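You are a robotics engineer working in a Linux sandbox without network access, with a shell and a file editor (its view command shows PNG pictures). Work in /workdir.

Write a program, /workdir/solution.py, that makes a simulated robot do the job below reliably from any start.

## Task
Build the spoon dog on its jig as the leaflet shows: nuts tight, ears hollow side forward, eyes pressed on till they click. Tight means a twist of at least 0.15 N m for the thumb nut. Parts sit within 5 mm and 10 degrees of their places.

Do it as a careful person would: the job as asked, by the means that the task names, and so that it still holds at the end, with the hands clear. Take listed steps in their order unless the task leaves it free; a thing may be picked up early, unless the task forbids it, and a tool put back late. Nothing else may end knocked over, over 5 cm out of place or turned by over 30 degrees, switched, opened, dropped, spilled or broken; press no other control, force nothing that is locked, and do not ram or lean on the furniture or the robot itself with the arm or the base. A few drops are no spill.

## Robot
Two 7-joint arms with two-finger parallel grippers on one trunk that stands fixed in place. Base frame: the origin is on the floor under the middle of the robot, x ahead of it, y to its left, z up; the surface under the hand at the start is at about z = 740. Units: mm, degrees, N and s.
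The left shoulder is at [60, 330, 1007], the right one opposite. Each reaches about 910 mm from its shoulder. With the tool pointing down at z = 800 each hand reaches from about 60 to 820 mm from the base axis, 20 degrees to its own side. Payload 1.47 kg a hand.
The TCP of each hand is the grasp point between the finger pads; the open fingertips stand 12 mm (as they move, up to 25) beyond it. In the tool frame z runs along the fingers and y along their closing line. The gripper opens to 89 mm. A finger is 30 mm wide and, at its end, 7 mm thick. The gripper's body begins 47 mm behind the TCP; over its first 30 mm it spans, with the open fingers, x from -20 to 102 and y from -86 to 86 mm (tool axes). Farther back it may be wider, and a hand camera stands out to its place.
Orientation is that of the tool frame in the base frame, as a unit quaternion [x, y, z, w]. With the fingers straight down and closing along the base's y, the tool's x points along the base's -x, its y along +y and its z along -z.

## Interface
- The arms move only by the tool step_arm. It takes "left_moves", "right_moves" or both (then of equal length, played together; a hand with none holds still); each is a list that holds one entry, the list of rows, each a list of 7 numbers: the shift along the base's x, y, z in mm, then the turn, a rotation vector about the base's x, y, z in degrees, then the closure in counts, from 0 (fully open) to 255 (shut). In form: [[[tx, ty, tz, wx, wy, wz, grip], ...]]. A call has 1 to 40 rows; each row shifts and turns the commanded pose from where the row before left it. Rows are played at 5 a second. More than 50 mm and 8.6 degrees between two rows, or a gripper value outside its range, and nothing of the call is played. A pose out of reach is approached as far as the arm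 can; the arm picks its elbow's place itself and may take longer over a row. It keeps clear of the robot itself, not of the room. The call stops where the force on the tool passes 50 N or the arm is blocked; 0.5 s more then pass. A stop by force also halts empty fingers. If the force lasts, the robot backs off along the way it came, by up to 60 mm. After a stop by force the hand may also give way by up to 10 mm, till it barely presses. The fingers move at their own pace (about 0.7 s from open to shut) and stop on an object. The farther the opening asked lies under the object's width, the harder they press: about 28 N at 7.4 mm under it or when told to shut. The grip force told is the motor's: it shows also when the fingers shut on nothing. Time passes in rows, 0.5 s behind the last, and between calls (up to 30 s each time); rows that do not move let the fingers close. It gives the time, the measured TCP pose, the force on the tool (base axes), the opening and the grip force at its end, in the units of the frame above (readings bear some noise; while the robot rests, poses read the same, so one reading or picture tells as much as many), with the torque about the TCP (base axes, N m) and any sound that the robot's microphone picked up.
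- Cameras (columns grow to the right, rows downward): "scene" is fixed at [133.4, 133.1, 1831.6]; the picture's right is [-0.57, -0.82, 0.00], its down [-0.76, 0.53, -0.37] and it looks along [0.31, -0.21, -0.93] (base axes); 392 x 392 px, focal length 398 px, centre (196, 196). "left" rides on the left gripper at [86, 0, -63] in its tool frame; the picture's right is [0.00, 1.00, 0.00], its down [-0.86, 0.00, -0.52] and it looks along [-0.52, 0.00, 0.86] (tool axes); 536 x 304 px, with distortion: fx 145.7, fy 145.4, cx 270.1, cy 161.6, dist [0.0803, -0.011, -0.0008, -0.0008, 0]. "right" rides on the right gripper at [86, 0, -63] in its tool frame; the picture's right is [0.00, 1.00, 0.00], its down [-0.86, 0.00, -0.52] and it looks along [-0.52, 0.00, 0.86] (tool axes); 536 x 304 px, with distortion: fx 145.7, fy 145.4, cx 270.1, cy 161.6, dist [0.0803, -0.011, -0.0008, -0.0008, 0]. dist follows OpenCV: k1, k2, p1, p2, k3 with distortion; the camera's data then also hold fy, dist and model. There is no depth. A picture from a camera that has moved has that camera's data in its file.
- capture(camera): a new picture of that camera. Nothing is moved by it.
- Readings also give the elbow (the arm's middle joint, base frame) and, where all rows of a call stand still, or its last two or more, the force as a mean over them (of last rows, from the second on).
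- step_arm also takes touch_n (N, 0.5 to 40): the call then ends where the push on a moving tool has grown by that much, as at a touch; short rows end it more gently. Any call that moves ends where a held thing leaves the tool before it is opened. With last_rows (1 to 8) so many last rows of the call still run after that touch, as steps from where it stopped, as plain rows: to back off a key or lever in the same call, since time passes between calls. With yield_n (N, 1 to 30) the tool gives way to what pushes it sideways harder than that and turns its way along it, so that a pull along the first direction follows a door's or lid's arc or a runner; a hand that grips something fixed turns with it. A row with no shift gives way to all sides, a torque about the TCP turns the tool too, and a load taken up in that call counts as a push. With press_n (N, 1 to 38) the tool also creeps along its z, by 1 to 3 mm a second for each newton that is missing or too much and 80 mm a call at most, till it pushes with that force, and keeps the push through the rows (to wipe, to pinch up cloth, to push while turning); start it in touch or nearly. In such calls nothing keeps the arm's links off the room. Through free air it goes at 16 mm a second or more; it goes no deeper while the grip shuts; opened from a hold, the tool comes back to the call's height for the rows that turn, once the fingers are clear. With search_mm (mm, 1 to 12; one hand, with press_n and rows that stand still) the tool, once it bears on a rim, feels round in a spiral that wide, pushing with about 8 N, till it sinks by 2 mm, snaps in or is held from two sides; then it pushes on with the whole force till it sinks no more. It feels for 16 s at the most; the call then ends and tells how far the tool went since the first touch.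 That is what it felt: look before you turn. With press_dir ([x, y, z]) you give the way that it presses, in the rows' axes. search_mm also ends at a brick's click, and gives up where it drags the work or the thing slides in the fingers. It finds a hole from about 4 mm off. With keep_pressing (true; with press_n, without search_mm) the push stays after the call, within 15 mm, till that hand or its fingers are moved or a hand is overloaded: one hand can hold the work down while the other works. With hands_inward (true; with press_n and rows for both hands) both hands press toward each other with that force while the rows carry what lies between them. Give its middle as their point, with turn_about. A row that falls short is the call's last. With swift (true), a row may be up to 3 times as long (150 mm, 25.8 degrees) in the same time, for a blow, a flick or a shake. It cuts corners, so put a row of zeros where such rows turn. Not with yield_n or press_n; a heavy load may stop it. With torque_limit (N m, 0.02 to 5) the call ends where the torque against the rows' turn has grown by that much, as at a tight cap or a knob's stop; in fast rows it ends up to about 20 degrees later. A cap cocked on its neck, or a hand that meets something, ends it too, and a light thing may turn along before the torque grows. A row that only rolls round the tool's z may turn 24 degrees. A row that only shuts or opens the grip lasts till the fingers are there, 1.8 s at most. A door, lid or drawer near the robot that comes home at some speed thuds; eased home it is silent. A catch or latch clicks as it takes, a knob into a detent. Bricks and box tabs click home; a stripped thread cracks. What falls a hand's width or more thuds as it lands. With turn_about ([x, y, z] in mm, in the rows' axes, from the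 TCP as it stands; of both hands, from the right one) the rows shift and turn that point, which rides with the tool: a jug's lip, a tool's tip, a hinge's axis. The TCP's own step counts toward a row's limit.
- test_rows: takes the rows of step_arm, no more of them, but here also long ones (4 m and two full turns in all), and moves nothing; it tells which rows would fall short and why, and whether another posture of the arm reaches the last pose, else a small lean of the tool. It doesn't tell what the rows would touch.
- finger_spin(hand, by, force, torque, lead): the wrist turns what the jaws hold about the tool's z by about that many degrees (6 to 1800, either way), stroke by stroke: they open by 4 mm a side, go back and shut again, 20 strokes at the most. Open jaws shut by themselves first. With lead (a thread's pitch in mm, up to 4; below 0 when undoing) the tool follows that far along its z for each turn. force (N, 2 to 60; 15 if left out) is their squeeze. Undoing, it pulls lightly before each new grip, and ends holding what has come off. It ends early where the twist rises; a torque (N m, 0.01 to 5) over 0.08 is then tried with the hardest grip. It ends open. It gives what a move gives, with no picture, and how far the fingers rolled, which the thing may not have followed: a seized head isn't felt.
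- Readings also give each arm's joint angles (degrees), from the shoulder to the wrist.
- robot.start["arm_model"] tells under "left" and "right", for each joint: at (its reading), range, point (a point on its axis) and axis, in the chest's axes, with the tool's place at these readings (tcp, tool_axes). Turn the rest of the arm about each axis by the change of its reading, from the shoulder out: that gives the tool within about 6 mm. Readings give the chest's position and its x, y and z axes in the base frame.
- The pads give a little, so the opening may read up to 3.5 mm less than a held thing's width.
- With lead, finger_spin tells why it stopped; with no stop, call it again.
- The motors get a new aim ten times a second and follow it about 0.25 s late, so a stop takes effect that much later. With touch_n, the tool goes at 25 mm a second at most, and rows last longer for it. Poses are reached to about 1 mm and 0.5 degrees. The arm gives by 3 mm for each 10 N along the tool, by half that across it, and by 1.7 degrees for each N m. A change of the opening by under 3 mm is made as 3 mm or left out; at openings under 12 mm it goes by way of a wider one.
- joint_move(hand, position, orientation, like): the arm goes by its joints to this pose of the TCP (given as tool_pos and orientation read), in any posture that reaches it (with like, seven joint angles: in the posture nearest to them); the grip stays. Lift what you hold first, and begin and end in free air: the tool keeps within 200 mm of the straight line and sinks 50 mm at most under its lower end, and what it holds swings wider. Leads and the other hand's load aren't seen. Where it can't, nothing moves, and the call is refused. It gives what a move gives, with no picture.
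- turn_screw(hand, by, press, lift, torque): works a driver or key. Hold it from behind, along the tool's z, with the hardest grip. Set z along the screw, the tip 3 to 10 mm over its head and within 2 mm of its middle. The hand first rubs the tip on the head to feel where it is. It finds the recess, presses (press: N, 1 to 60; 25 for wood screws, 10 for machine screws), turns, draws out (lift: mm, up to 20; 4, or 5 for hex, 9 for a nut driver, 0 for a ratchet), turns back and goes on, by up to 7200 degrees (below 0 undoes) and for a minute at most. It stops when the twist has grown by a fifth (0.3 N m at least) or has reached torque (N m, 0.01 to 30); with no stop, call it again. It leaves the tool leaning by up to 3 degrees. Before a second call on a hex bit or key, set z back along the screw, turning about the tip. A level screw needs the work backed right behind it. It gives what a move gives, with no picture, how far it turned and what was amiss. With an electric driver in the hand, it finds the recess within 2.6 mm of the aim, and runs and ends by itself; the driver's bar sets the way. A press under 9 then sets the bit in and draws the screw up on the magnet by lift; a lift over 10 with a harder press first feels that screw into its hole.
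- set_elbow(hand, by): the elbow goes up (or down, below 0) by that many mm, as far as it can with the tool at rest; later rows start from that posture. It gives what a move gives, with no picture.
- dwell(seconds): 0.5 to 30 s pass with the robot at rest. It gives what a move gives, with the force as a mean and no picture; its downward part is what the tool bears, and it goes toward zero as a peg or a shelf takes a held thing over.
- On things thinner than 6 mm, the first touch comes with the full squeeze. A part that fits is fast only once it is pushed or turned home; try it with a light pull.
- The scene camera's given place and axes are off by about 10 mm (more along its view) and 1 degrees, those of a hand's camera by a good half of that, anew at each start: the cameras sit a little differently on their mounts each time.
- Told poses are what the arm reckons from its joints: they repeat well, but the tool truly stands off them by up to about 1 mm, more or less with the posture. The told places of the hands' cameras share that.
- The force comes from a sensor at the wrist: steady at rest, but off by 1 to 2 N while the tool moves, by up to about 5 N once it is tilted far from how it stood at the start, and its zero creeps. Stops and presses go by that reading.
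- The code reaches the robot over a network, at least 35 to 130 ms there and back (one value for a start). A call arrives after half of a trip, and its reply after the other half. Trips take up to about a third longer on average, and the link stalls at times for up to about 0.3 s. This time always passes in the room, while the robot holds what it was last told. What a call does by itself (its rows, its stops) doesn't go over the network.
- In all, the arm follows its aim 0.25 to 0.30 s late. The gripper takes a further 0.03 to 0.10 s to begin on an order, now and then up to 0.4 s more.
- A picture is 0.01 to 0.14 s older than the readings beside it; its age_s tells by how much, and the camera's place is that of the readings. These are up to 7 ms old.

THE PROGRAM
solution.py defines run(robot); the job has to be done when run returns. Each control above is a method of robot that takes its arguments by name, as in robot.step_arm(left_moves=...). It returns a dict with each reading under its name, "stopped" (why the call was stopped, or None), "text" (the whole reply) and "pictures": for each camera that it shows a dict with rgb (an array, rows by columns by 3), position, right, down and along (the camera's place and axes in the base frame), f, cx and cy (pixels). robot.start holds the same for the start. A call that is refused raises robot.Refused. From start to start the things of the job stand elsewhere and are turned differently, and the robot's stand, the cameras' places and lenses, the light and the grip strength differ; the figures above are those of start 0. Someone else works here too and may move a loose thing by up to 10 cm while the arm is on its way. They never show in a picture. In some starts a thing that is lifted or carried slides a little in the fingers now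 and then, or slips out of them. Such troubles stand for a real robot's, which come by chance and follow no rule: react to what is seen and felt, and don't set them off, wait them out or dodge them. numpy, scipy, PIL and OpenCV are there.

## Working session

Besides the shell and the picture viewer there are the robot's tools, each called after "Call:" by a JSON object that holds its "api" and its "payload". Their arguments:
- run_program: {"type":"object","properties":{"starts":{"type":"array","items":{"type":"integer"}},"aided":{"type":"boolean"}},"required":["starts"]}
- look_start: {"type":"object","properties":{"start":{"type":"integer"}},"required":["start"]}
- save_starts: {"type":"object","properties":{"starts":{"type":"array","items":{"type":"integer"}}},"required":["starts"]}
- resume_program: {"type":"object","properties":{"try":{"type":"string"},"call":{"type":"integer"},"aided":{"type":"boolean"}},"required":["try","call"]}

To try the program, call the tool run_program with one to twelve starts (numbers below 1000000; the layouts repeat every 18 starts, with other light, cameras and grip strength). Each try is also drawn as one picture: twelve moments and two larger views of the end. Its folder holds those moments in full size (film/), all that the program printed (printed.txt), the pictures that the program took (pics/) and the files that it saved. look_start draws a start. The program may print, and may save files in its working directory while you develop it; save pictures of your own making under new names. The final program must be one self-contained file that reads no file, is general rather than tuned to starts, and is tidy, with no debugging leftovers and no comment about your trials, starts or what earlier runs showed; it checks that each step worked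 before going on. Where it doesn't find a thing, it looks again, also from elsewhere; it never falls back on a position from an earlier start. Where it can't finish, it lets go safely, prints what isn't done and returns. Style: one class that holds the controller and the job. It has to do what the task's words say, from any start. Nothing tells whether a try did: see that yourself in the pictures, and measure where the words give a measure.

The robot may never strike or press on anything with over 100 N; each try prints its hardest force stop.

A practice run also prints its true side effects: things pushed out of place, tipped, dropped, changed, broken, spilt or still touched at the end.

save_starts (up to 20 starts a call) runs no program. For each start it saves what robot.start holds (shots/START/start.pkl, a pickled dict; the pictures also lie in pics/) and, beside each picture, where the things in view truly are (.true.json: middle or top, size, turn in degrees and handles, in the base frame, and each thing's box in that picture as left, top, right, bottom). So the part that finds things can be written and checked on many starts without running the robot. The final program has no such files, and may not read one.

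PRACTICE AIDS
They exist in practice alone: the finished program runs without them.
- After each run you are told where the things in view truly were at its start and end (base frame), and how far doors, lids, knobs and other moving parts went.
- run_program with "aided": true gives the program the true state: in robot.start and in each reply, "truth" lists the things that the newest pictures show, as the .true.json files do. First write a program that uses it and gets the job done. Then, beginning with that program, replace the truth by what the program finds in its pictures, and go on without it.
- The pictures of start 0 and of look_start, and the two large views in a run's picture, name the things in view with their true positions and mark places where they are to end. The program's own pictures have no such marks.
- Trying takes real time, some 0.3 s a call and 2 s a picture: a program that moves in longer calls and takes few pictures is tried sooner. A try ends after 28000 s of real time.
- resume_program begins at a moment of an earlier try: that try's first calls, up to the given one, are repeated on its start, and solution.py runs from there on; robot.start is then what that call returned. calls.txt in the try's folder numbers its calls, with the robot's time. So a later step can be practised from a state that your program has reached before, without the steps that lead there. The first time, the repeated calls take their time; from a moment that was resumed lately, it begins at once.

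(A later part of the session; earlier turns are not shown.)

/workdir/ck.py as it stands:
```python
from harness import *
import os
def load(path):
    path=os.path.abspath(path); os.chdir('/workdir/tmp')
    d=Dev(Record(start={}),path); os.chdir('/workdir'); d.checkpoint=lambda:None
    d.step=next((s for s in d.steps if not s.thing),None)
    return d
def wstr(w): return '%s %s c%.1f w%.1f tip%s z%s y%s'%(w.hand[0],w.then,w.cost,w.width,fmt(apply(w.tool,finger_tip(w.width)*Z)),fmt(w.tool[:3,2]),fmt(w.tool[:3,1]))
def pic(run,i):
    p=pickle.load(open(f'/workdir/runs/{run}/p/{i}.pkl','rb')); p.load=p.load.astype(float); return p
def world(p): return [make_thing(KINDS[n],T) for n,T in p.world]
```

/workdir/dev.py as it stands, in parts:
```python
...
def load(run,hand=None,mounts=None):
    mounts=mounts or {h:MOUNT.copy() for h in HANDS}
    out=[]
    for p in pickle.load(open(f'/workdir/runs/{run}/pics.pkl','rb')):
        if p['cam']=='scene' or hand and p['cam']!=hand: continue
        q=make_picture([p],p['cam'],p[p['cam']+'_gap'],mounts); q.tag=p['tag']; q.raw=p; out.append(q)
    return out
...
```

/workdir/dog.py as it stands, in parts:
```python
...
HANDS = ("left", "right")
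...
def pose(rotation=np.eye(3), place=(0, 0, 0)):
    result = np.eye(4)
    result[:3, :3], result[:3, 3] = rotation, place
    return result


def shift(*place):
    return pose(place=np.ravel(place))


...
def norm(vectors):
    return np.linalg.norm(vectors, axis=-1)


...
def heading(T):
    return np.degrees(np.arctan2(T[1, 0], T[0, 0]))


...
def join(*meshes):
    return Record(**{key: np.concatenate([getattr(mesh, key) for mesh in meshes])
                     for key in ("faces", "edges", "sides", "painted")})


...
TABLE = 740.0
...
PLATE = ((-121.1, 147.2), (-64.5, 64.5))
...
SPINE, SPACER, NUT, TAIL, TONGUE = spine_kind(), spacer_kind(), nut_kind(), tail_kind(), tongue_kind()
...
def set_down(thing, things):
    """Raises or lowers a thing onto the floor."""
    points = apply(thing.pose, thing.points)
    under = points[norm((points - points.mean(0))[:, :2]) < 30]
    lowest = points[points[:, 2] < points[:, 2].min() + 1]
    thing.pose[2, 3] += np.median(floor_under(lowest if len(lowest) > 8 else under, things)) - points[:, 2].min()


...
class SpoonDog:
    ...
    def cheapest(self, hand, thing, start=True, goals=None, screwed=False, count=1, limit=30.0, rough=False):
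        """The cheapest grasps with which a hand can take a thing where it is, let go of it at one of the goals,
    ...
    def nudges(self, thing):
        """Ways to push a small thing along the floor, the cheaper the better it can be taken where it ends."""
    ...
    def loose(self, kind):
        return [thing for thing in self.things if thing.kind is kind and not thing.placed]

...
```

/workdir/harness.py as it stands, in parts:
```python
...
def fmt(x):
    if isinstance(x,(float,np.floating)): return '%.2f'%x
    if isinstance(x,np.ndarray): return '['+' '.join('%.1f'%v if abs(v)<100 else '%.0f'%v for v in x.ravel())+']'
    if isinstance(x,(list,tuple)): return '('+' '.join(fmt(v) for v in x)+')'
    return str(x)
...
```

View /workdir/tmp/v.png

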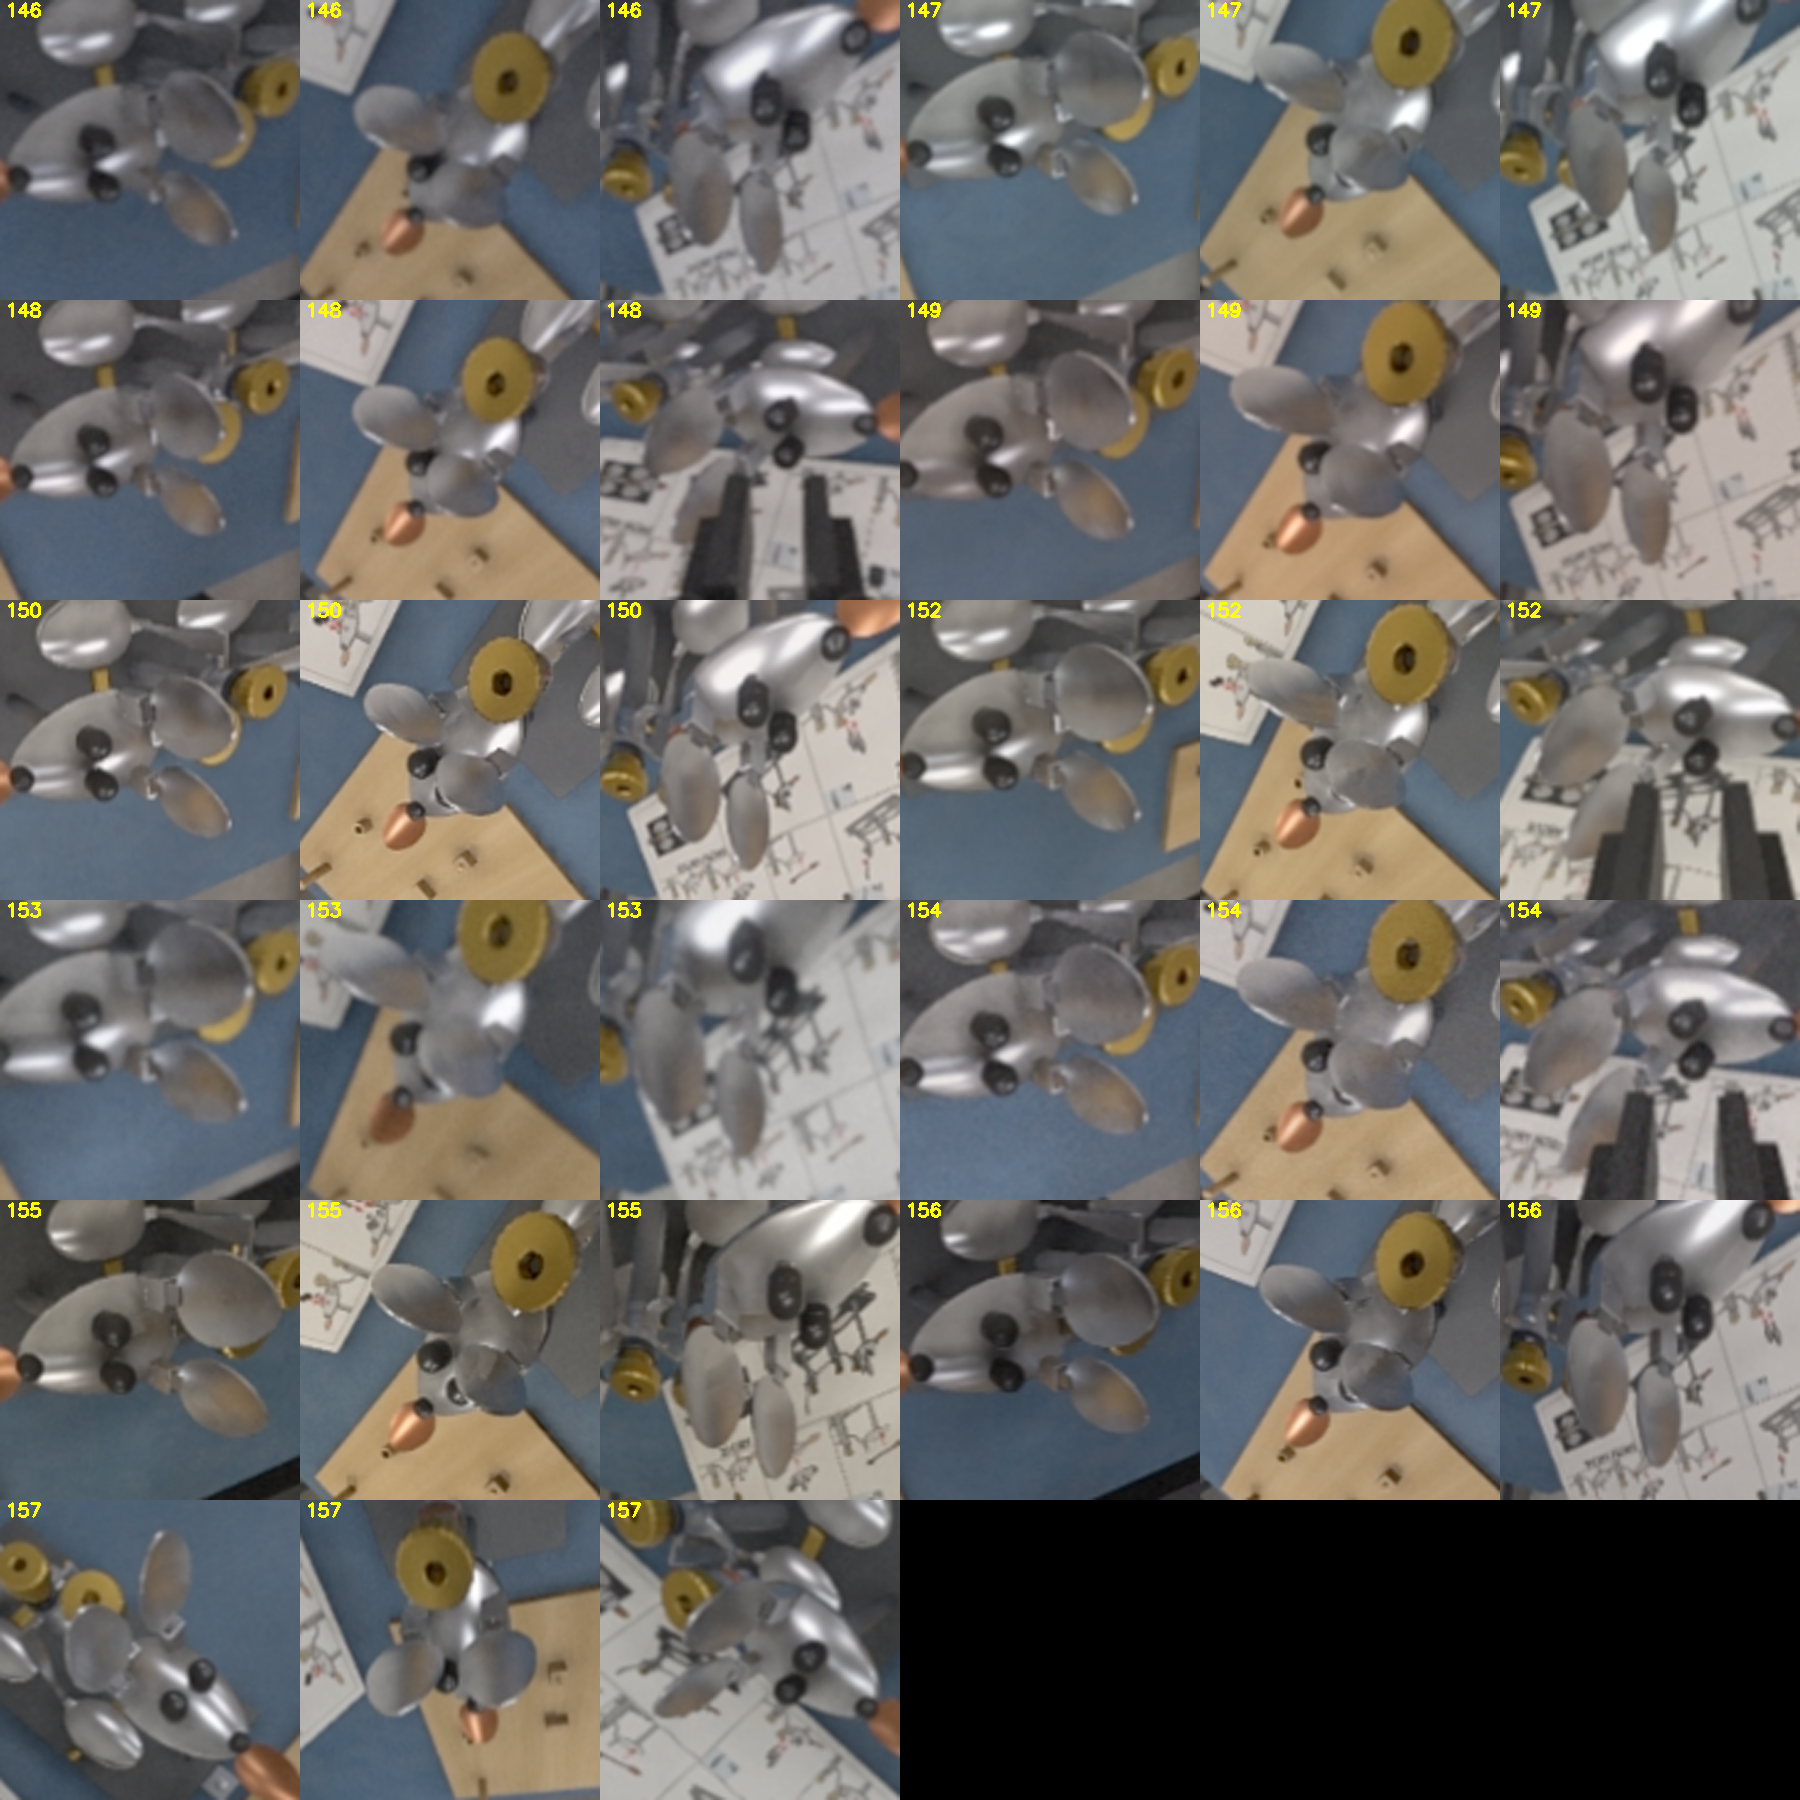

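```bash
cd /workdir; export OPENBLAS_NUM_THREADS=1 OMP_NUM_THREADS=1; ls runs/055_start151 runs/055_start151/film; ls runs/055_start151/pics | tail -3; wc -l runs/055_start151/calls.txt; tail -5 runs/055_start151/calls.txt | cut -c1-300; cat tmp/v1.py; ls runs/051_start133 | grep pkl | tr '\n' ' '; grep "=====" runs/051_start133/log.txt; cat src/g_grasp.py
```

```text
runs/055_start151:
calls.txt
film
film.png
pics
printed.txt
solution.py

runs/055_start151/film:
00_0s.png
01_38s.png
02_75s.png
03_146s.png
04_205s.png
05_320s.png
06_457s.png
07_640s.png
08_906s.png
09_1067s.png
10_1255s.png
11_1410s.png
846_left.png
850_left.json
850_left.png
797 runs/055_start151/calls.txt
793 1379.8 s test_rows
794 1385.5 s step_arm
795 1385.6 s capture
796 1406.4 s test_rows
797 1409.7 s step_arm
import sys,glob,cv2,numpy as np,json
run=sys.argv[1]; ims=[]
caps=[int(l.split()[0]) for l in open(f'/workdir/runs/{run}/calls.txt') if 'capture' in l]
fs=sorted([f for f in glob.glob(f'/workdir/runs/{run}/pics/*.png') if '/000_' not in f],key=lambda f:int(f.split('/')[-1].split('_')[0]))
print(len(caps),len(fs))
for n in sys.argv[2:]:
    f=fs[caps.index(int(n))]; im=cv2.imread(f)
    im=np.clip(255*(im/255.)**.7,0,255).astype(np.uint8); j=json.load(open(f[:-4]+'.json'))
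    cv2.putText(im,n+' '+f.split('/')[-1],(5,14),0,.5,(0,255,255)); ims.append(im); print(n,f.split('/')[-1],np.round(j['position']),np.round(j['along'],2))
while len(ims)%2: ims.append(0*ims[0])
cv2.imwrite('/workdir/tmp/v.png',np.vstack([np.hstack(ims[i:i+2]) for i in range(0,len(ims),2)]))
c1011.pkl c1025.pkl c1058.pkl c1072.pkl c1110.pkl c1122.pkl c1157.pkl c1169.pkl c1199.pkl c189.pkl c241.pkl c255.pkl c291.pkl c307.pkl c353.pkl c369.pkl c402.pkl c423.pkl c464.pkl c479.pkl c524.pkl c540.pkl c583.pkl c597.pkl c635.pkl c648.pkl c683.pkl c703.pkl c748.pkl c762.pkl c782.pkl c815.pkl c828.pkl c858.pkl c869.pkl c902.pkl c921.pkl c954.pkl c972.pkl [189 t218 c60 p44] ===== spine
[291 t395 c78 p63] ===== right front leg
[353 t474 c86 p77] ===== right hind leg
[402 t550 c96 p87] ===== left front leg
[464 t637 c106 p97] ===== left hind leg
[524 t723 c118 p107] ===== shoulder spacer
[583 t831 c142 p117] ===== hip spacer
[635 t916 c157 p127] ===== shoulder nut
[683 t1123 c162 p137] ===== hip nut
[748 t1340 c166 p147] ===== tail
[815 t1466 c176 p162] ===== tongue
[858 t1530 c183 p172] ===== skull
[902 t1600 c189 p182] ===== neck nut
[1011 t1916 c208 p198] ===== left eye
[1058 t1991 c215 p208] ===== right eye
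[1110 t2079 c219 p218] ===== left ear
[1157 t2151 c225 p228] ===== right ear
[1199 t2210 c229 p238] ===== last look


# ---------------------------------------------------------------- grasps and the leaflet's steps

NUT_TORQUE, PITCH = 0.25, 1.0
MOST_MISSES = 4  # after so many mishaps with one hold, the thing is put down as it is
DOWNWARD = np.array([spin @ turn(Y, lean) @ inv(spin) @ turn(Z, yaw) @ turn(X, 180) for lean in (0, 22, 44)
                     for spin in SPINS[::3 if lean else 24] for yaw in range(0, 360, 20)])


def opening(width):
    """The gap with which the fingers come to a thing and leave it."""
    return round(max(width + 8, 14))


def thinned(points, spacing):
    cells = np.int64(np.floor(points / spacing)) @ [1 << 40, 1 << 20, 1]
    return points[np.unique(cells, return_index=True)[1]]


def around(points, place):
    """The points near a place, the sparser the farther off they are."""
    far = norm(points - place)
    return np.concatenate([points[far < 45], thinned(points[(far >= 45) & (far < 90)], 5.0),
                           thinned(points[(far >= 90) & (far < 420)], 11.0)])


def grasps_at(site, flips):
    """Tool poses that put the pads on a grip site, and how poor a hold each gives."""
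    centre, tools, costs = site.line.mean(0), [], []
    level = X if abs(site.closing[2]) > 0.99 else unit(np.cross(site.closing, Z))
    for closing, degrees in itertools.product((site.closing, -site.closing)[:flips], range(0, 360, 15)):
        way = turn(closing, degrees)[:3, :3] @ level
        axes = np.column_stack([np.cross(closing, way), closing, way])
        x, _, z = ((site.line - centre) @ axes).T
        tips = np.unique(np.round(z.max() * np.array([0.3, 0.7, 1, 1, 1, 1]) + [0, 0, 0.5, 3, 6, 12]))
        for tip, side in itertools.product(tips, (0, -7, 7, -11.5, 11.5, -17, 17)):
            inset = np.minimum(15 - np.abs(x - side), tip - z)
            if (inset > 0.3).mean() > 0.45:
                tools.append(pose(axes, centre) @ shift(side, 0, tip - finger_tip(site.width)))
                costs.append(site.cost + 3 * (inset <= 0.3).mean() + (side / 16) ** 2 + tip / 30
                             + (max(0, 5 - inset[inset > 0.3].mean()) / 2.5) ** 2)
    return np.array(tools), np.array(costs)


def usable(kind, site, tools, cost, low=False):
    """Those of the grasps on a site in which nothing but the pads touches the thing."""
    points = around(kind.points, site.line.mean(0))
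    clear = hand_clearance(tools, site.width + 4, points, 2.0)
    tools, cost = tools[clear > 0.9], (cost + 1.5 * (2 - clear))[clear > 0.9]
    free = np.min([hand_clearance(tools @ shift(0, 0, -back), opening(site.width), points, 2.0)
                   for back in (0, 12, 26)], 0) > 1.5
    return Record(tool=tools[free], cost=cost[free], width=np.full(free.sum(), site.width),
                  centre=np.tile(site.line.mean(0), (free.sum(), 1)), low=np.full(free.sum(), low))


def together(records):
    return Record(**{key: np.concatenate([getattr(each, key) for each in records]) for key in vars(records[0])})


@functools.lru_cache(maxsize=None)
def grasps_of(kind):
    """The grasps of a kind, in its own axes."""
    return together([usable(kind, site, *grasps_at(site, 1 if len(kind.likes) > 1 else 2)) for site in kind.grips])


def over_floor(tool, width, things):
    """The tool pose next to this one with the fingers straight down and their tips just over the floor."""
    outer = opening(width) / 2 + 7
    tips = apply(tool, np.array([(x, y, finger_tip(width)) for x in (-15, 15) for y in (-outer, outer)]))
    height = floor_under(tips, things).max() + 0.45 + max(finger_tip(width), finger_tip(opening(width)))
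    return shift(*tips.mean(0)[:2], height) @ turn(Z, heading(tool)) @ turn(X, 180)


def low_grasps(thing, things):
    """More grasps for a thing where it lies flat: with the fingertips on the floor."""
    for site in thing.grips:
        closing, line = thing.pose[:3, :3] @ site.closing, apply(thing.pose, site.line)
        if len(thing.likes) == 1 and abs(closing[2]) < 0.3 and (line[:, 2] - floor_under(line, things)).mean() < 6:
            start = shift(line.mean(0)) @ turn(Z, np.degrees(np.arctan2(closing[1], closing[0])) + 90) @ turn(X, 180)
            sides = np.repeat([0, -7, 7, -11.5, 11.5], 2)
            tools = np.array([over_floor(start @ turn(Z, 180 * number) @ shift(side, 0, 0), site.width, things)
                              for number, side in enumerate(sides)])
            reach = (apply(inv(tools), line)[..., 2] < finger_tip(site.width) + 0.2).mean(1) > 0.6
            if reach.any():
                cost = site.cost + 2 + (sides[reach] / 16) ** 2
                yield usable(thing.kind, site, inv(thing.pose) @ tools[reach], cost, True)


def rough_grasps(thing, things):
    """More grasps for a thing where it lies, across any part that the fingers can straddle. It may turn in them."""
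    points = apply(thing.pose, thing.points)
    corners = np.array([(x, y, finger_tip(10)) for x in (-15, 15) for y in (-14, 14)])
    for spot in thinned(points, 8 + thing.radius / 8):
        tools = shift(spot) @ DOWNWARD @ shift(0, 0, 5 - finger_tip(10))
        tips = apply(tools, corners)
        tools[:, 2, 3] += np.maximum(0, 1.2 + floor_under(tips, things) - tips[..., 2]).max(1)
        x, y, z = np.moveaxis(apply(inv(tools), points[norm(points - spot) < 60]), -1, 0)
        between = (np.abs(x) < 16) & (np.abs(y) < 30) & (z < finger_tip(10))
        held = between & (np.abs(x) < 12) & (z < finger_tip(10) - 1.5)
        low, high = np.where(between, y, 30).min(1), np.where(between, y, -30).max(1)
        wedge = high - low - np.where(held, y, -30).max(1) + np.where(held, y, 30).min(1)
        tools[:, :3, 3] += tools[:, :3, 1] * (low + high)[:, None] / 2
        for width in (6, 12, 20, 28):
            fits = (held.sum(1) > 8) & (high - low <= width) & (high - low > width - 8)
            if fits.any():
                site = Record(line=apply(inv(thing.pose), spot[None]), width=width)
                cost = 5 + width / 6 + norm(spot - points.mean(0)) / 30 + wedge[fits]
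                yield usable(thing.kind, site, inv(thing.pose) @ tools[fits], cost)


def pushing_poses(own, way, floor):
    """Tool poses in which the shut fingers' tips are about to push a thing's points that way along the floor,
    and how ill they do it."""
    across, centre, top = np.cross(Z, way), own.mean(0), own[:, 2].max()
    turns = DOWNWARD[DOWNWARD[:, :3, 2] @ way > -0.4] @ shift(0, 0, -finger_tip(0))
    turns[:, 2, 3] += floor - apply(turns, hand_points(0))[..., 2].min(1)
    offsets = [(side, height) for side in (0, -9, 9) for height in (1.5, 5, 13.5) if height < max(top - floor - 3, 2)]
    tools = np.concatenate([shift(centre * [1, 1, 0] + side * across + height * Z) @ turns for side, height in offsets])
    backs = np.arange(((centre - own) @ way).max() + 24, 0, -2.0)
    touches = np.array([hand_clearance(shift(-back * way) @ tools, 0, own, 1.0) < 0.5 for back in backs])
    tools[:, :3, 3] -= backs[touches.argmax(0), None] * way
    distance = hand_distance(apply(inv(tools), own).reshape(-1, 3), 0).reshape(len(tools), -1)
    nearest = distance < distance.min(1, keepdims=True) + 0.8
    askew = nearest @ ((own - centre) @ across) / nearest.sum(1) / (own @ across).std()
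    cost = (askew / 0.6) ** 2 + np.repeat(np.abs(offsets) @ [0.03, 0.04], len(turns))
    fine = touches.any(0) & ~touches[0] & (cost < 2.5)
    skimming = np.repeat([max(0, height + 7 - np.ptp(own[:, 2])) for _, height in offsets], len(turns))
    return tools[fine], (cost + 2 * skimming)[fine]


def usual_rests(thing):
    """The poses in which a thing is best set down. One with a round foot may lean, as it rights itself."""
    if thing.kind in (NUT, EYE) and thing.pose[2, 2] < 0.9:
        leans = (15, 30) if thing.kind is EYE else (15,)
        return [np.eye(4)] + [shift(0, 0, lean / 10) @ turn(X, lean) @ spin for lean in leans for spin in SPINS[::3]]
    return thing.rests[:1] if thing.kind in STEADY else thing.rests[1:3]


def along_axis(grasps):
    """Which grasps hold a nut by its knurl so that the wrist's roll turns it."""
    off_axis = norm(grasps.centre[:, :2] - apply(grasps.tool, 22 * Z[None])[:, 0, :2])
    return (grasps.tool[:, 2, 2] < -0.997) & (off_axis < 3) & (grasps.width > 20)


def likeliest_hole(tries, play, reach):
    """Where, within reach, a hole with that much play most likely is, after tries (x, y, height) that came down
    on its rim."""
    if not len(tries):
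        return np.zeros(2)
    spots = np.stack(np.meshgrid(*[np.linspace(-reach, reach, 31)] * 2), -1).reshape(-1, 2)
    far = norm(spots[:, None] - tries[:, :2])
    rim = tries[:, 2] - 0.6 * far.clip(None, play + 1.8)
    cost = 0.5 * (norm(spots) / (1.0 + play)) ** 2 + 0.5 * len(tries) * rim.var(1) / 0.5 ** 2
    return spots[(cost - np.log(1.02 - np.exp(-0.5 * (far / play) ** 4)).sum(1)).argmin()]


def make_step(name, kind, support, seat, entry, play, finish="rest"):
    """A part's seat on its support, how far it goes from where the two first overlap, and by how much it may
    miss the way in. Within `inside` of its seat it has surely found that way."""
    return Record(name=name, kind=kind, support=support, seat=shift(seat), entry=entry, play=play, finish=finish,
                  inside=7.5 if finish == "screw" else entry - 3.8, thing=None, fast=False)


def leaflet_steps():
    studs = (("shoulder", SHOULDER), ("hip", HIP))
    steps = [make_step("spine", SPINE, JIG, (0, 0, POST_TOP), 10.0, 0.8)]
    steps += [make_step(kind.name, kind, SPINE, (HIP if hind else SHOULDER, 0, -POST_TOP), 22.5 if left else 30.5, 1.3)
              for (hind, left), kind in LEGS.items()]
    steps += [make_step(f"{name} spacer", SPACER, SPINE, (x, 0, 22.4), 14.6, 1.3) for name, x in studs]
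    steps += [make_step(f"{name} nut", NUT, SPINE, (x, 0, 28.4), 8.6, 1.2, "screw") for name, x in studs]
    steps += [make_step("tail", TAIL, SPINE, (122, 0, 5.7), 12.0, 0.8),
              make_step("tongue", TONGUE, SPINE, (NECK, 0, 42), 25.2, 1.3),
              make_step("skull", SKULL, SPINE, (NECK, 0, 48.8), 18.4, 1.3),
              make_step("neck nut", NUT, SPINE, (NECK, 0, 56.9), 10.3, 1.2, "screw")]
    steps += [make_step(f"{side} eye", EYE, SKULL, pin, 4.0, 0.6, "click") for side, pin in zip(HANDS, EYE_PINS)]
    steps += [make_step(f"{side} ear", EAR, SKULL, mouth - 12 * Z, 12.0, 0.8)
              for side, mouth in zip(HANDS, EAR_SOCKETS)]
    return steps
```

View /workdir/runs/055_start151/film.png

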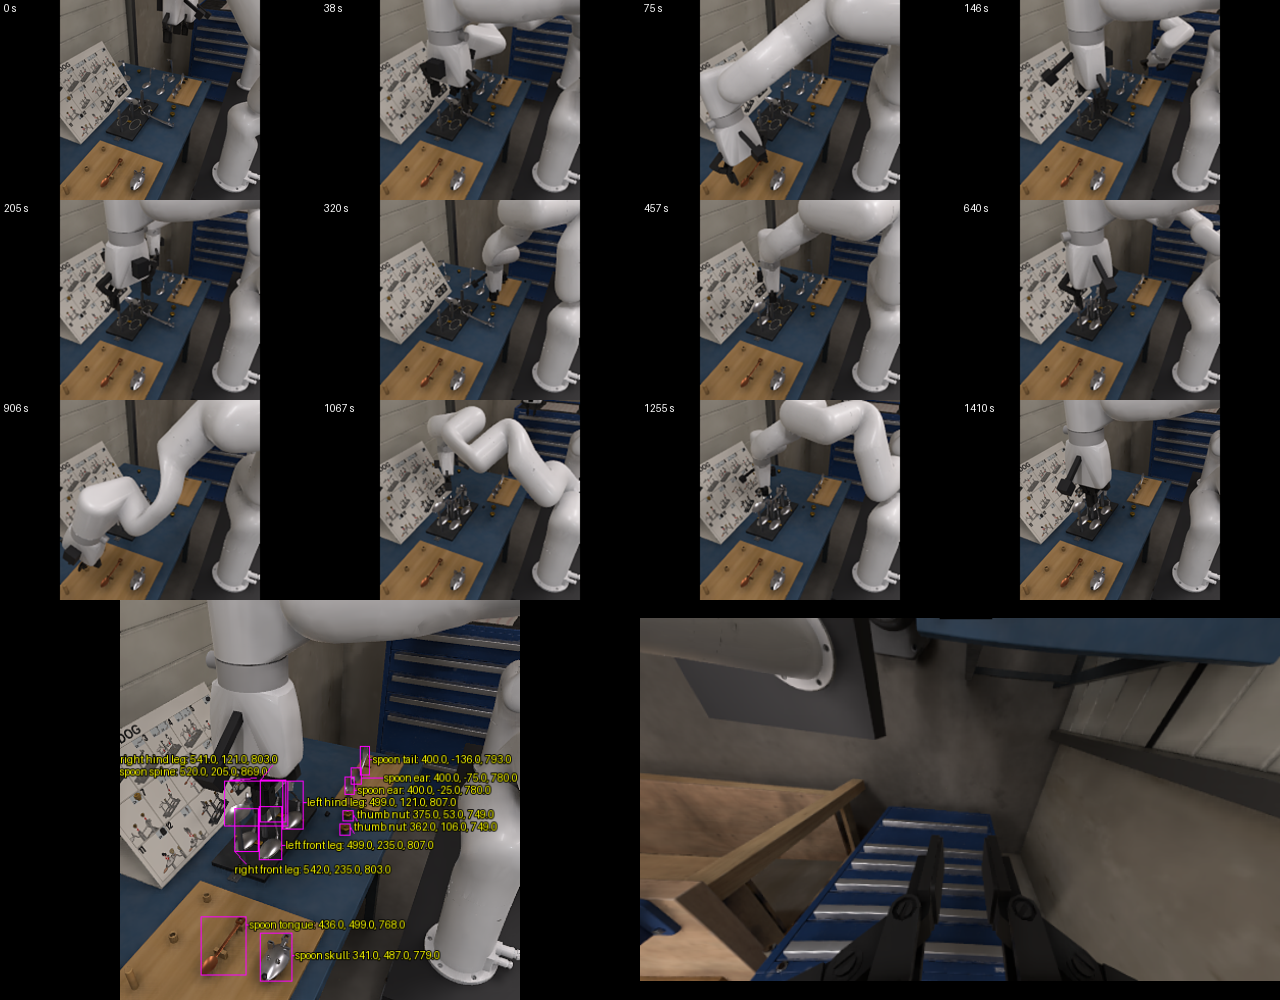

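```bash
cd /workdir; export OPENBLAS_NUM_THREADS=1 OMP_NUM_THREADS=1; cat tmp/v2.py; python3 - <<'E'
import glob,json,numpy as np
run='055_start151'
L=[l.split() for l in open(f'runs/{run}/calls.txt')]
caps=[(int(l[0]),float(l[1])) for l in L if 'capture' in l]
fs=sorted([f for f in glob.glob(f'runs/{run}/pics/*.png') if '/000_' not in f],key=lambda f:int(f.split('/')[-1].split('_')[0]))
last=None
for (n,t),f in zip(caps,fs):
    j=json.load(open(f[:-4]+'.json')); p=np.array(j['position'])
    if t>780 and (last is None or np.linalg.norm(p-last)>3): print(n,t,f.split('/')[-1],p.round(),np.round(j['along'],2))
    last=p
E
sed -n '/^def find_leaflet/,/^def /p' src/f_find.py; grep -n "LEAFLET" -B1 -A4 src/d_models.py | head -50
```

```text
# v2.py RUN x,y,z half zoom pics... : crops around a point (or 'held')
from ck import *
import cv2,sys
run=sys.argv[1]; half=int(sys.argv[3]); z=float(sys.argv[4]); ims=[]
for i in map(int,sys.argv[5:]):
    p=pic(run,i)
    im=np.ascontiguousarray(p.rgb[...,::-1]).copy()
    if sys.argv[2]=='held':
        name=list(p.held.values())[0][0]; T=max([T for n,T in p.world if n==name],key=lambda T:-min(norm((inv(p.told)@T)[:3,3]-h[1][:3,3]) for h in p.held.values())+T[2,3]*0.01)
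        at=apply(T,KINDS[name].middle)
    else: at=np.array(sys.argv[2].split(','),float)
    s=project(p,at[None])[0].clip(0,[535,303]); w=half*4//3
    im=cv2.copyMakeBorder(im,half,half,w,w,0)[int(s[1]):int(s[1])+2*half,int(s[0]):int(s[0])+2*w]
    im=cv2.resize(im,None,fx=z,fy=z,interpolation=cv2.INTER_CUBIC)
    im=np.uint8(255*(im/255.)**0.7)
    cv2.putText(im,str(i),(5,20),0,0.7,(0,255,255),2)
    ims.append(im)
while len(ims)%3: ims.append(ims[0]*0)
cv2.imwrite('tmp/v.png',np.vstack([np.hstack(ims[k:k+3]) for k in range(0,len(ims),3)]))
487 786.5 532_right.png [612.  65. 995.] [-0.82  0.38 -0.42]
497 805.8 542_left.png [ 464.  222. 1040.] [ 0.47  0.28 -0.84]
499 808.4 544_left.png [509. 145. 984.] [ 0.47  0.28 -0.84]
505 824.6 551_right.png [ 452. -260.  860.] [-0.76  0.43 -0.48]
507 827.0 553_right.png [ 546. -210.  855.] [-0.76  0.43 -0.48]
509 829.0 555_right.png [ 501. -238.  813.] [-0.76  0.44 -0.48]
522 855.0 568_left.png [391.  24. 937.] [ 0.49  0.18 -0.85]
528 860.2 575_left.png [522.  34. 937.] [ 0.49  0.18 -0.86]
531 862.2 578_left.png [520. 156. 936.] [ 0.49  0.17 -0.85]
534 864.5 581_left.png [ 424.  176. 1016.] [ 0.48  0.18 -0.86]
545 890.7 592_right.png [ 605. -155.  966.] [ 0.36  0.52 -0.78]
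548 892.9 595_right.png [ 604. -286.  966.] [ 0.36  0.52 -0.78]
551 895.3 598_right.png [ 434. -266.  965.] [ 0.37  0.52 -0.77]
554 897.7 601_right.png [ 331. -255.  989.] [ 0.25  0.45 -0.86]
559 903.6 606_left.png [330. 504. 989.] [ 0.26  0.45 -0.85]
562 905.9 610_left.png [445. 494. 965.] [ 0.36  0.52 -0.78]
565 908.3 613_left.png [615. 474. 966.] [ 0.36  0.52 -0.78]
568 911.4 616_left.png [460. 332. 990.] [ 0.4   0.33 -0.86]
571 913.6 619_left.png [301. 331. 988.] [ 0.4   0.34 -0.85]
574 916.0 622_left.png [288. 164. 988.] [ 0.49  0.18 -0.85]
577 918.4 625_left.png [287. -26. 989.] [ 0.49  0.18 -0.85]
580 920.4 628_left.png [393. -44. 962.] [ 0.49  0.18 -0.86]
583 932.0 631_left.png [456.  32. 862.] [ 0.61 -0.16 -0.77]
586 935.1 634_left.png [492. -22. 861.] [ 0.45  0.45 -0.77]
590 942.3 638_left.png [558.  67. 904.] [-0.39 -0.33 -0.86]
600 977.8 649_right.png [563. -58. 889.] [-0.02  0.46 -0.89]
602 980.2 651_right.png [493. -60. 888.] [-0.    0.46 -0.89]
604 982.3 653_right.png [518.  -4. 883.] [-0.02  0.46 -0.89]
609 1016.4 659_left.png [473. -42. 893.] [ 0.    0.73 -0.68]
611 1019.2 661_left.png [563. -42. 892.] [-0.    0.73 -0.68]
613 1021.4 663_left.png [517. -76. 831.] [-0.    0.73 -0.69]
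621 1031.9 671_left.png [589.  26. 959.] [-0.09  0.52 -0.85]
624 1034.7 674_left.png [469.  66. 966.] [-0.1   0.16 -0.98]
629 1042.3 679_right.png [464. -66. 967.] [-0.07  0.13 -0.99]
632 1044.4 682_right.png [583. -61. 967.] [-0.03  0.15 -0.99]
637 1057.4 687_left.png [480. 223. 920.] [ 0.6  -0.5  -0.63]
644 1070.6 695_left.png [533.  49. 881.] [ 0.27  0.57 -0.77]
649 1078.2 700_left.png [659. 210. 934.] [-0.39 -0.33 -0.86]
655 1114.9 706_left.png [563. 149. 912.] [-0.08  0.45 -0.89]
658 1117.8 709_left.png [580. 141. 906.] [-0.08  0.44 -0.89]
661 1120.1 712_left.png [567.  83. 883.] [-0.08  0.45 -0.89]
674 1137.7 726_left.png [533.  66. 970.] [ 0.18  0.07 -0.98]
677 1141.6 729_left.png [639. 138. 960.] [-0.03  0.19 -0.98]
680 1143.6 732_left.png [640. 257. 960.] [-0.03  0.19 -0.98]
683 1146.7 735_left.png [530. 210. 970.] [ 0.15  0.13 -0.98]
687 1153.6 739_left.png [481. 138. 909.] [ 0.78 -0.   -0.63]
690 1157.1 742_left.png [565.  65. 883.] [ 0.26  0.45 -0.86]
695 1161.5 747_left.png [665. 175. 889.] [-0.61  0.17 -0.77]
700 1194.0 753_left.png [636. 211. 886.] [ 0.09 -0.79 -0.6 ]
702 1196.8 755_left.png [548. 208. 920.] [ 0.09 -0.79 -0.6 ]
704 1199.3 757_left.png [584. 231. 825.] [ 0.09 -0.79 -0.6 ]
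717 1222.2 770_left.png [480. 104. 960.] [-0.19  0.   -0.98]
720 1226.0 773_left.png [580. 127. 948.] [ 0.36 -0.52 -0.78]
723 1228.5 776_left.png [566. 267. 939.] [ 0.52 -0.36 -0.77]
727 1233.1 780_left.png [463. 214. 952.] [ 0.15  0.05 -0.99]
730 1240.7 783_left.png [592. 212. 893.] [ 0.39 -0.67 -0.63]
734 1248.6 787_left.png [608.  69. 838.] [ 0.16  0.93 -0.32]
739 1255.0 793_left.png [660. 187. 898.] [-0.4  -0.33 -0.86]
742 1277.6 796_left.png [546.  52. 967.] [ 0.03  0.16 -0.99]
745 1279.6 799_left.png [666.  66. 968.] [ 0.08  0.13 -0.99]
748 1281.6 802_left.png [665. 186. 966.] [ 0.08  0.14 -0.99]
751 1284.4 805_left.png [555. 215. 970.] [ 0.04 -0.19 -0.98]
755 1289.7 809_left.png [591. 212. 892.] [ 0.39 -0.67 -0.63]
759 1297.6 813_left.png [608.  69. 837.] [ 0.17  0.93 -0.32]
764 1304.0 818_left.png [660. 187. 898.] [-0.39 -0.33 -0.86]
774 1357.4 829_left.png [587. 146. 959.] [-0.26 -0.44 -0.86]
777 1360.1 832_left.png [672.  93. 970.] [-0.18 -0.07 -0.98]
780 1362.1 835_left.png [672. 212. 970.] [-0.18 -0.07 -0.98]
783 1364.7 838_left.png [ 580.  274. 1022.] [-0.09 -0.16 -0.98]
786 1370.7 841_left.png [574. 198. 891.] [ 0.6  -0.5  -0.62]
790 1379.2 845_left.png [607.  69. 839.] [ 0.17  0.93 -0.32]
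795 1385.6 850_left.png [660. 188. 898.] [-0.39 -0.33 -0.86]
def find_leaflet(pictures, jig):
    """The pose of the white sheet that leans behind the jig."""
    white = [np.float32((np.abs(blue + 0.55) < 0.25) & (light > 0.3)) for blue, light in map(against_table, pictures)]
    start = shift(jig.pose[0, 3] + 120, jig.pose[1, 3] - 13, TABLE)
    across = np.linspace(-205, 205, 21)
    lean = turn(Y, 32)
    inner = apply(lean, np.array([[0, y, z] for y in across for z in (4, 10, 16, 40)]
                                 + [[0, y, z] for y in (-205, -200, 200, 205) for z in range(20, 160, 14)]))
    outer = np.array([[x, y, 0] for y in across for x in (-5, -12)])
    outer = np.vstack([outer, apply(lean, np.array([[0, y, z] for y in (-216, 216) for z in range(20, 160, 10)]))])

    def poses(guesses):
        return np.array([start @ shift(x, y, 0) @ turn(Z, degrees) for x, y, degrees in guesses])

    def merit(guesses):
        T = poses(guesses)
        return blend(pictures, white, apply(T, inner)).mean(1) - blend(pictures, white, apply(T, outer)).mean(1)

    return poses([climb(merit, np.array([30.0, 45.0, 5.0]), 500, 5)])[0]


def from_rim(points, jig):
204-
205:JIG, LEAFLET, SPOON_BOARD, FITTINGS_BOARD = jig_kind(), leaflet_kind(), spoon_board_kind(), fittings_board_kind()
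206-SPINE, SPACER, NUT, TAIL, TONGUE = spine_kind(), spacer_kind(), nut_kind(), tail_kind(), tongue_kind()
207-SKULL, EYE, EAR = skull_kind(), eye_kind(), ear_kind()
208-LEGS = {(hind, left): leg_kind(hind, left) for left in (False, True) for hind in (False, True)}
209-STEADY = (NUT, EYE, SPACER, *LEGS.values())  # the parts that stand upright on a broad base
```

```bash
cd /workdir; export OPENBLAS_NUM_THREADS=1 OMP_NUM_THREADS=1; ./py tmp/v1.py 055_start151 644 661 690 704 734 739 790 795 >/dev/null; sed -n '/^def leaflet_kind/,/^def /p;/^def spacer_kind/,/^def /p' src/d_models.py; grep -n -B1 -A3 -i "leaflet" runs/053_start134/log.txt | head -5; ./py - <<'E'
from ck import *
d=load('runs/051_start133/c583.pkl')
for t in d.things: print(t.name,fmt(t.pose[:3,3]),round(heading(t.pose)),t.placed)
E
```

```text
def leaflet_kind():
    side = np.array([[-2, 0, 0], [158, 0, 256], [200, 0, 0]])
    return make_kind("leaflet", loft([side - 211 * Y, side + 211 * Y]), 9.0)


def spoon_board_kind():
def spacer_kind():
    mesh = lathe([(7.8, 0), (18.2, 0), (18.2, 6), (7.8, 6), (7, 5.5), (7, 0.5)], closed=True)
    likes = SPINS + [spin @ shift(0, 0, 6) @ turn(X, 180) for spin in SPINS]
    return make_kind("spacer", mesh, 1.5, grips=[grip((0, 0, 0.5), (0, 0, 5.5), X, 18.0)], likes=likes)


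def nut_kind():
jig [519 203 752] -90 False
leaflet [641 222 740] 1 False
spoon board [436 515 750] -90 False
fittings board [370 -120 750] -90 False
tongue [436 445 765] -90 False
skull [341 450 772] -90 False
tail [400 -120 752] -90 False
ear [399 -70.8 752] -91 False
ear [399 -21.4 752] -90 False
spacer [400 -180 756] -90 False
spacer [519 203 862] -90 True
nut [375 53.2 740] 1 False
nut [701 -204 740] -1 False
nut [362 106 740] 2 False
left hind leg [519 103 752] -90 True
right hind leg [520 103 752] -90 True
spine [519 203 839] -90 True
left front leg [519 203 752] -90 True
eye [294 -264 740] 0 False
eye [551 -9.7 740] -179 False
right front leg [519 203 752] -90 True
```

View /workdir/tmp/v.png

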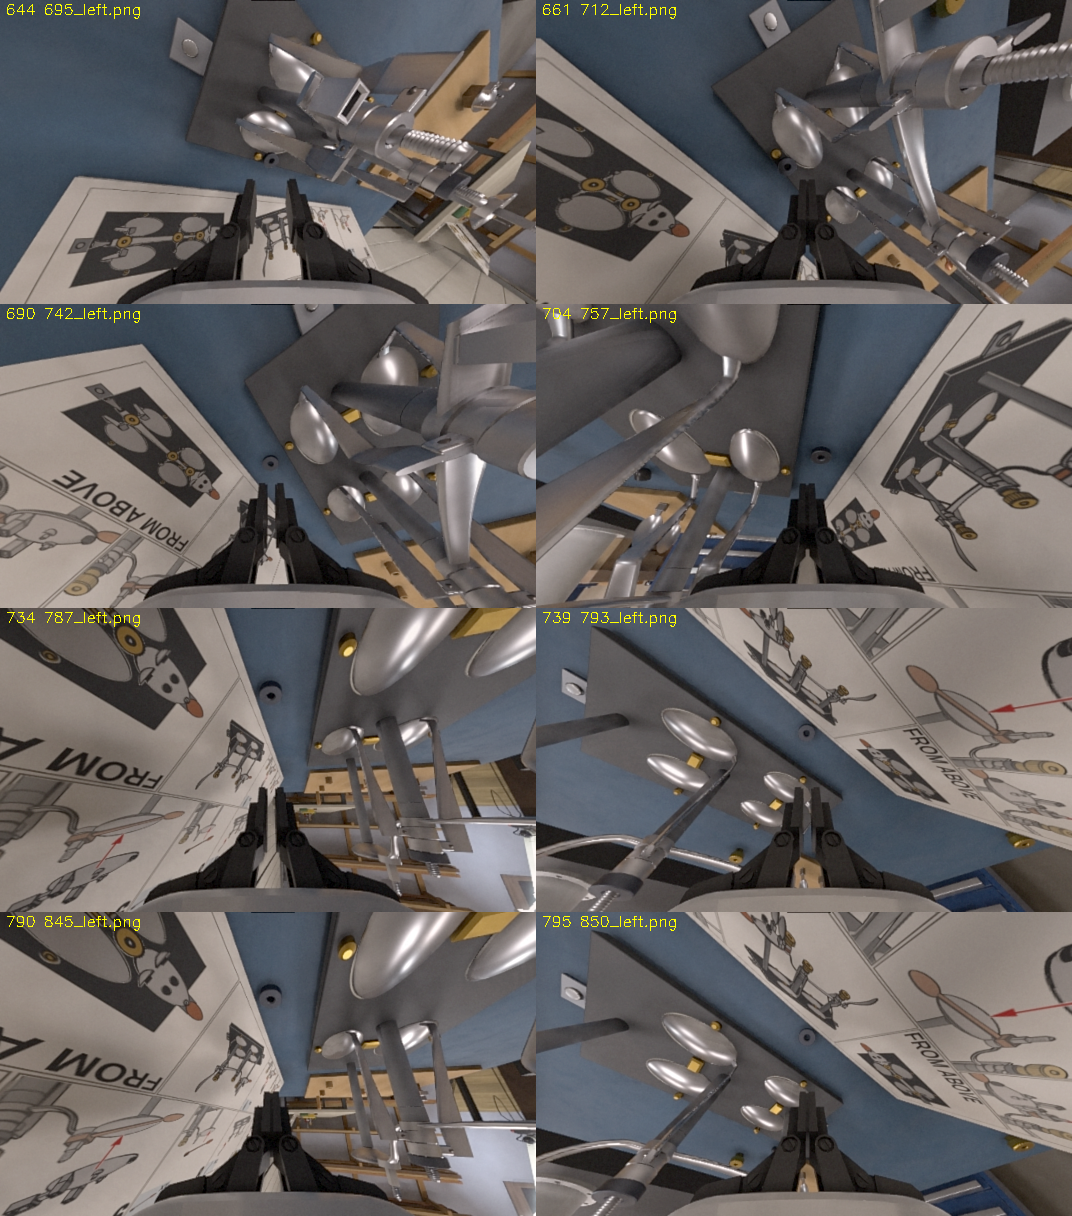

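```bash
cd /workdir; export OPENBLAS_NUM_THREADS=1 OMP_NUM_THREADS=1; nproc; cat > tmp/n1.py <<'E'
from ck import *
import sys,json,time
from multiprocessing import Pool
def tri(files_px):
    A=np.zeros((3,3));b=np.zeros(3)
d=load('runs/051_start133/c583.pkl'); d.note=lambda *a:None
sp=d.loose(SPACER)[0]
def cell(xy):
    sp.pose=shift(xy[0],xy[1],TABLE); sp.racked=False; set_down(sp,d.things)
    g=[w.cost for h in HANDS for w in d.cheapest(h,sp,limit=30.0)]
    return min(g,default=99)
xs=list(range(589,640,8)); ys=list(range(20,340,20))
t=time.time()
with Pool(4) as P: R=P.map(cell,[(x,y) for x in xs for y in ys])
print('     ',' '.join('%3d'%y for y in ys))
for x,row in zip(xs,np.reshape(R,(len(xs),-1))): print(x,' ',' '.join('%3d'%v for v in row))
print(time.time()-t, PLATE)
for xy in ((589,125),(604,150),(624,157)):
    cell(xy); t=time.time()
    for w in sorted(d.nudges(sp),key=lambda w:w.cost): print(xy,w.hand,round(w.cost,1),fmt(w.move),fmt(w.start[:3,2]))
    print('rough',[round(w.cost,1) for h in HANDS for w in d.cheapest(h,sp,rough=True)],time.time()-t)
E
./py tmp/n1.py
```

```text
1
       20  40  60  80 100 120 140 160 180 200 220 240 260 280 300 320
589     3   3  99  99  99  99  99  99  99  99  99  99  99  99  99  99
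597     3   3   3  99  99  99  99  99  99  99  99  99  99  99  99  99
605     3   3   3   3   3  99  99   4  99  99  99  99  99  99  99   3
613     3   3   3   3   3   4   4   4   5   4  99  99  99  99  99   3
621     3   3   3   3   3   5   6   6   6  99  99   4  99  99   4   3
629     3   3   3   3   3  99  99  99  99  99  99  99  99  99  99  99
637     4   4  99  99  99  99  99  99  99  99  99  99  99  99  99  99
16.320526361465454 ((-121.1, 147.2), (-64.5, 64.5))
rough [] 1.4642858505249023
(604, 150) left 6.0 [-0.0 -54.0 0.0] [-0.0 -0.0 -1.0]
(604, 150) left 12.1 [12.0 20.8 0.0] [0.0 -0.4 -0.9]
(604, 150) left 13.0 [0.0 54.0 0.0] [-0.0 -0.0 -1.0]
(604, 150) left 17.1 [-9.0 15.6 0.0] [-0.0 0.4 -0.9]
(604, 150) left 17.3 [15.0 -26.0 0.0] [-0.0 0.4 -0.9]
(604, 150) left 18.3 [-4.5 -7.8 0.0] [0.0 -0.0 -1.0]
(604, 150) right 18.7 [-9.0 0.0 0.0] [0.0 0.4 -0.9]
rough [np.float64(4.6), np.float64(4.8)] 6.572911977767944
(624, 157) left 8.4 [-0.0 -54.0 0.0] [-0.0 -0.4 -0.9]
(624, 157) left 10.9 [-6.0 -10.4 0.0] [0.3 0.3 -0.9]
(624, 157) left 15.3 [0.0 54.0 0.0] [-0.0 0.4 -0.9]
(624, 157) left 18.2 [7.5 -13.0 0.0] [0.3 0.3 -0.9]
(624, 157) right 18.6 [4.5 7.8 0.0] [0.0 0.4 -0.9]
(624, 157) left 19.4 [7.8 4.5 0.0] [-0.0 0.4 -0.9]
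(624, 157) left 19.4 [7.8 -4.5 0.0] [-0.0 0.4 -0.9]
rough [np.float64(12.4), np.float64(12.8)] 7.2249839305877686
```

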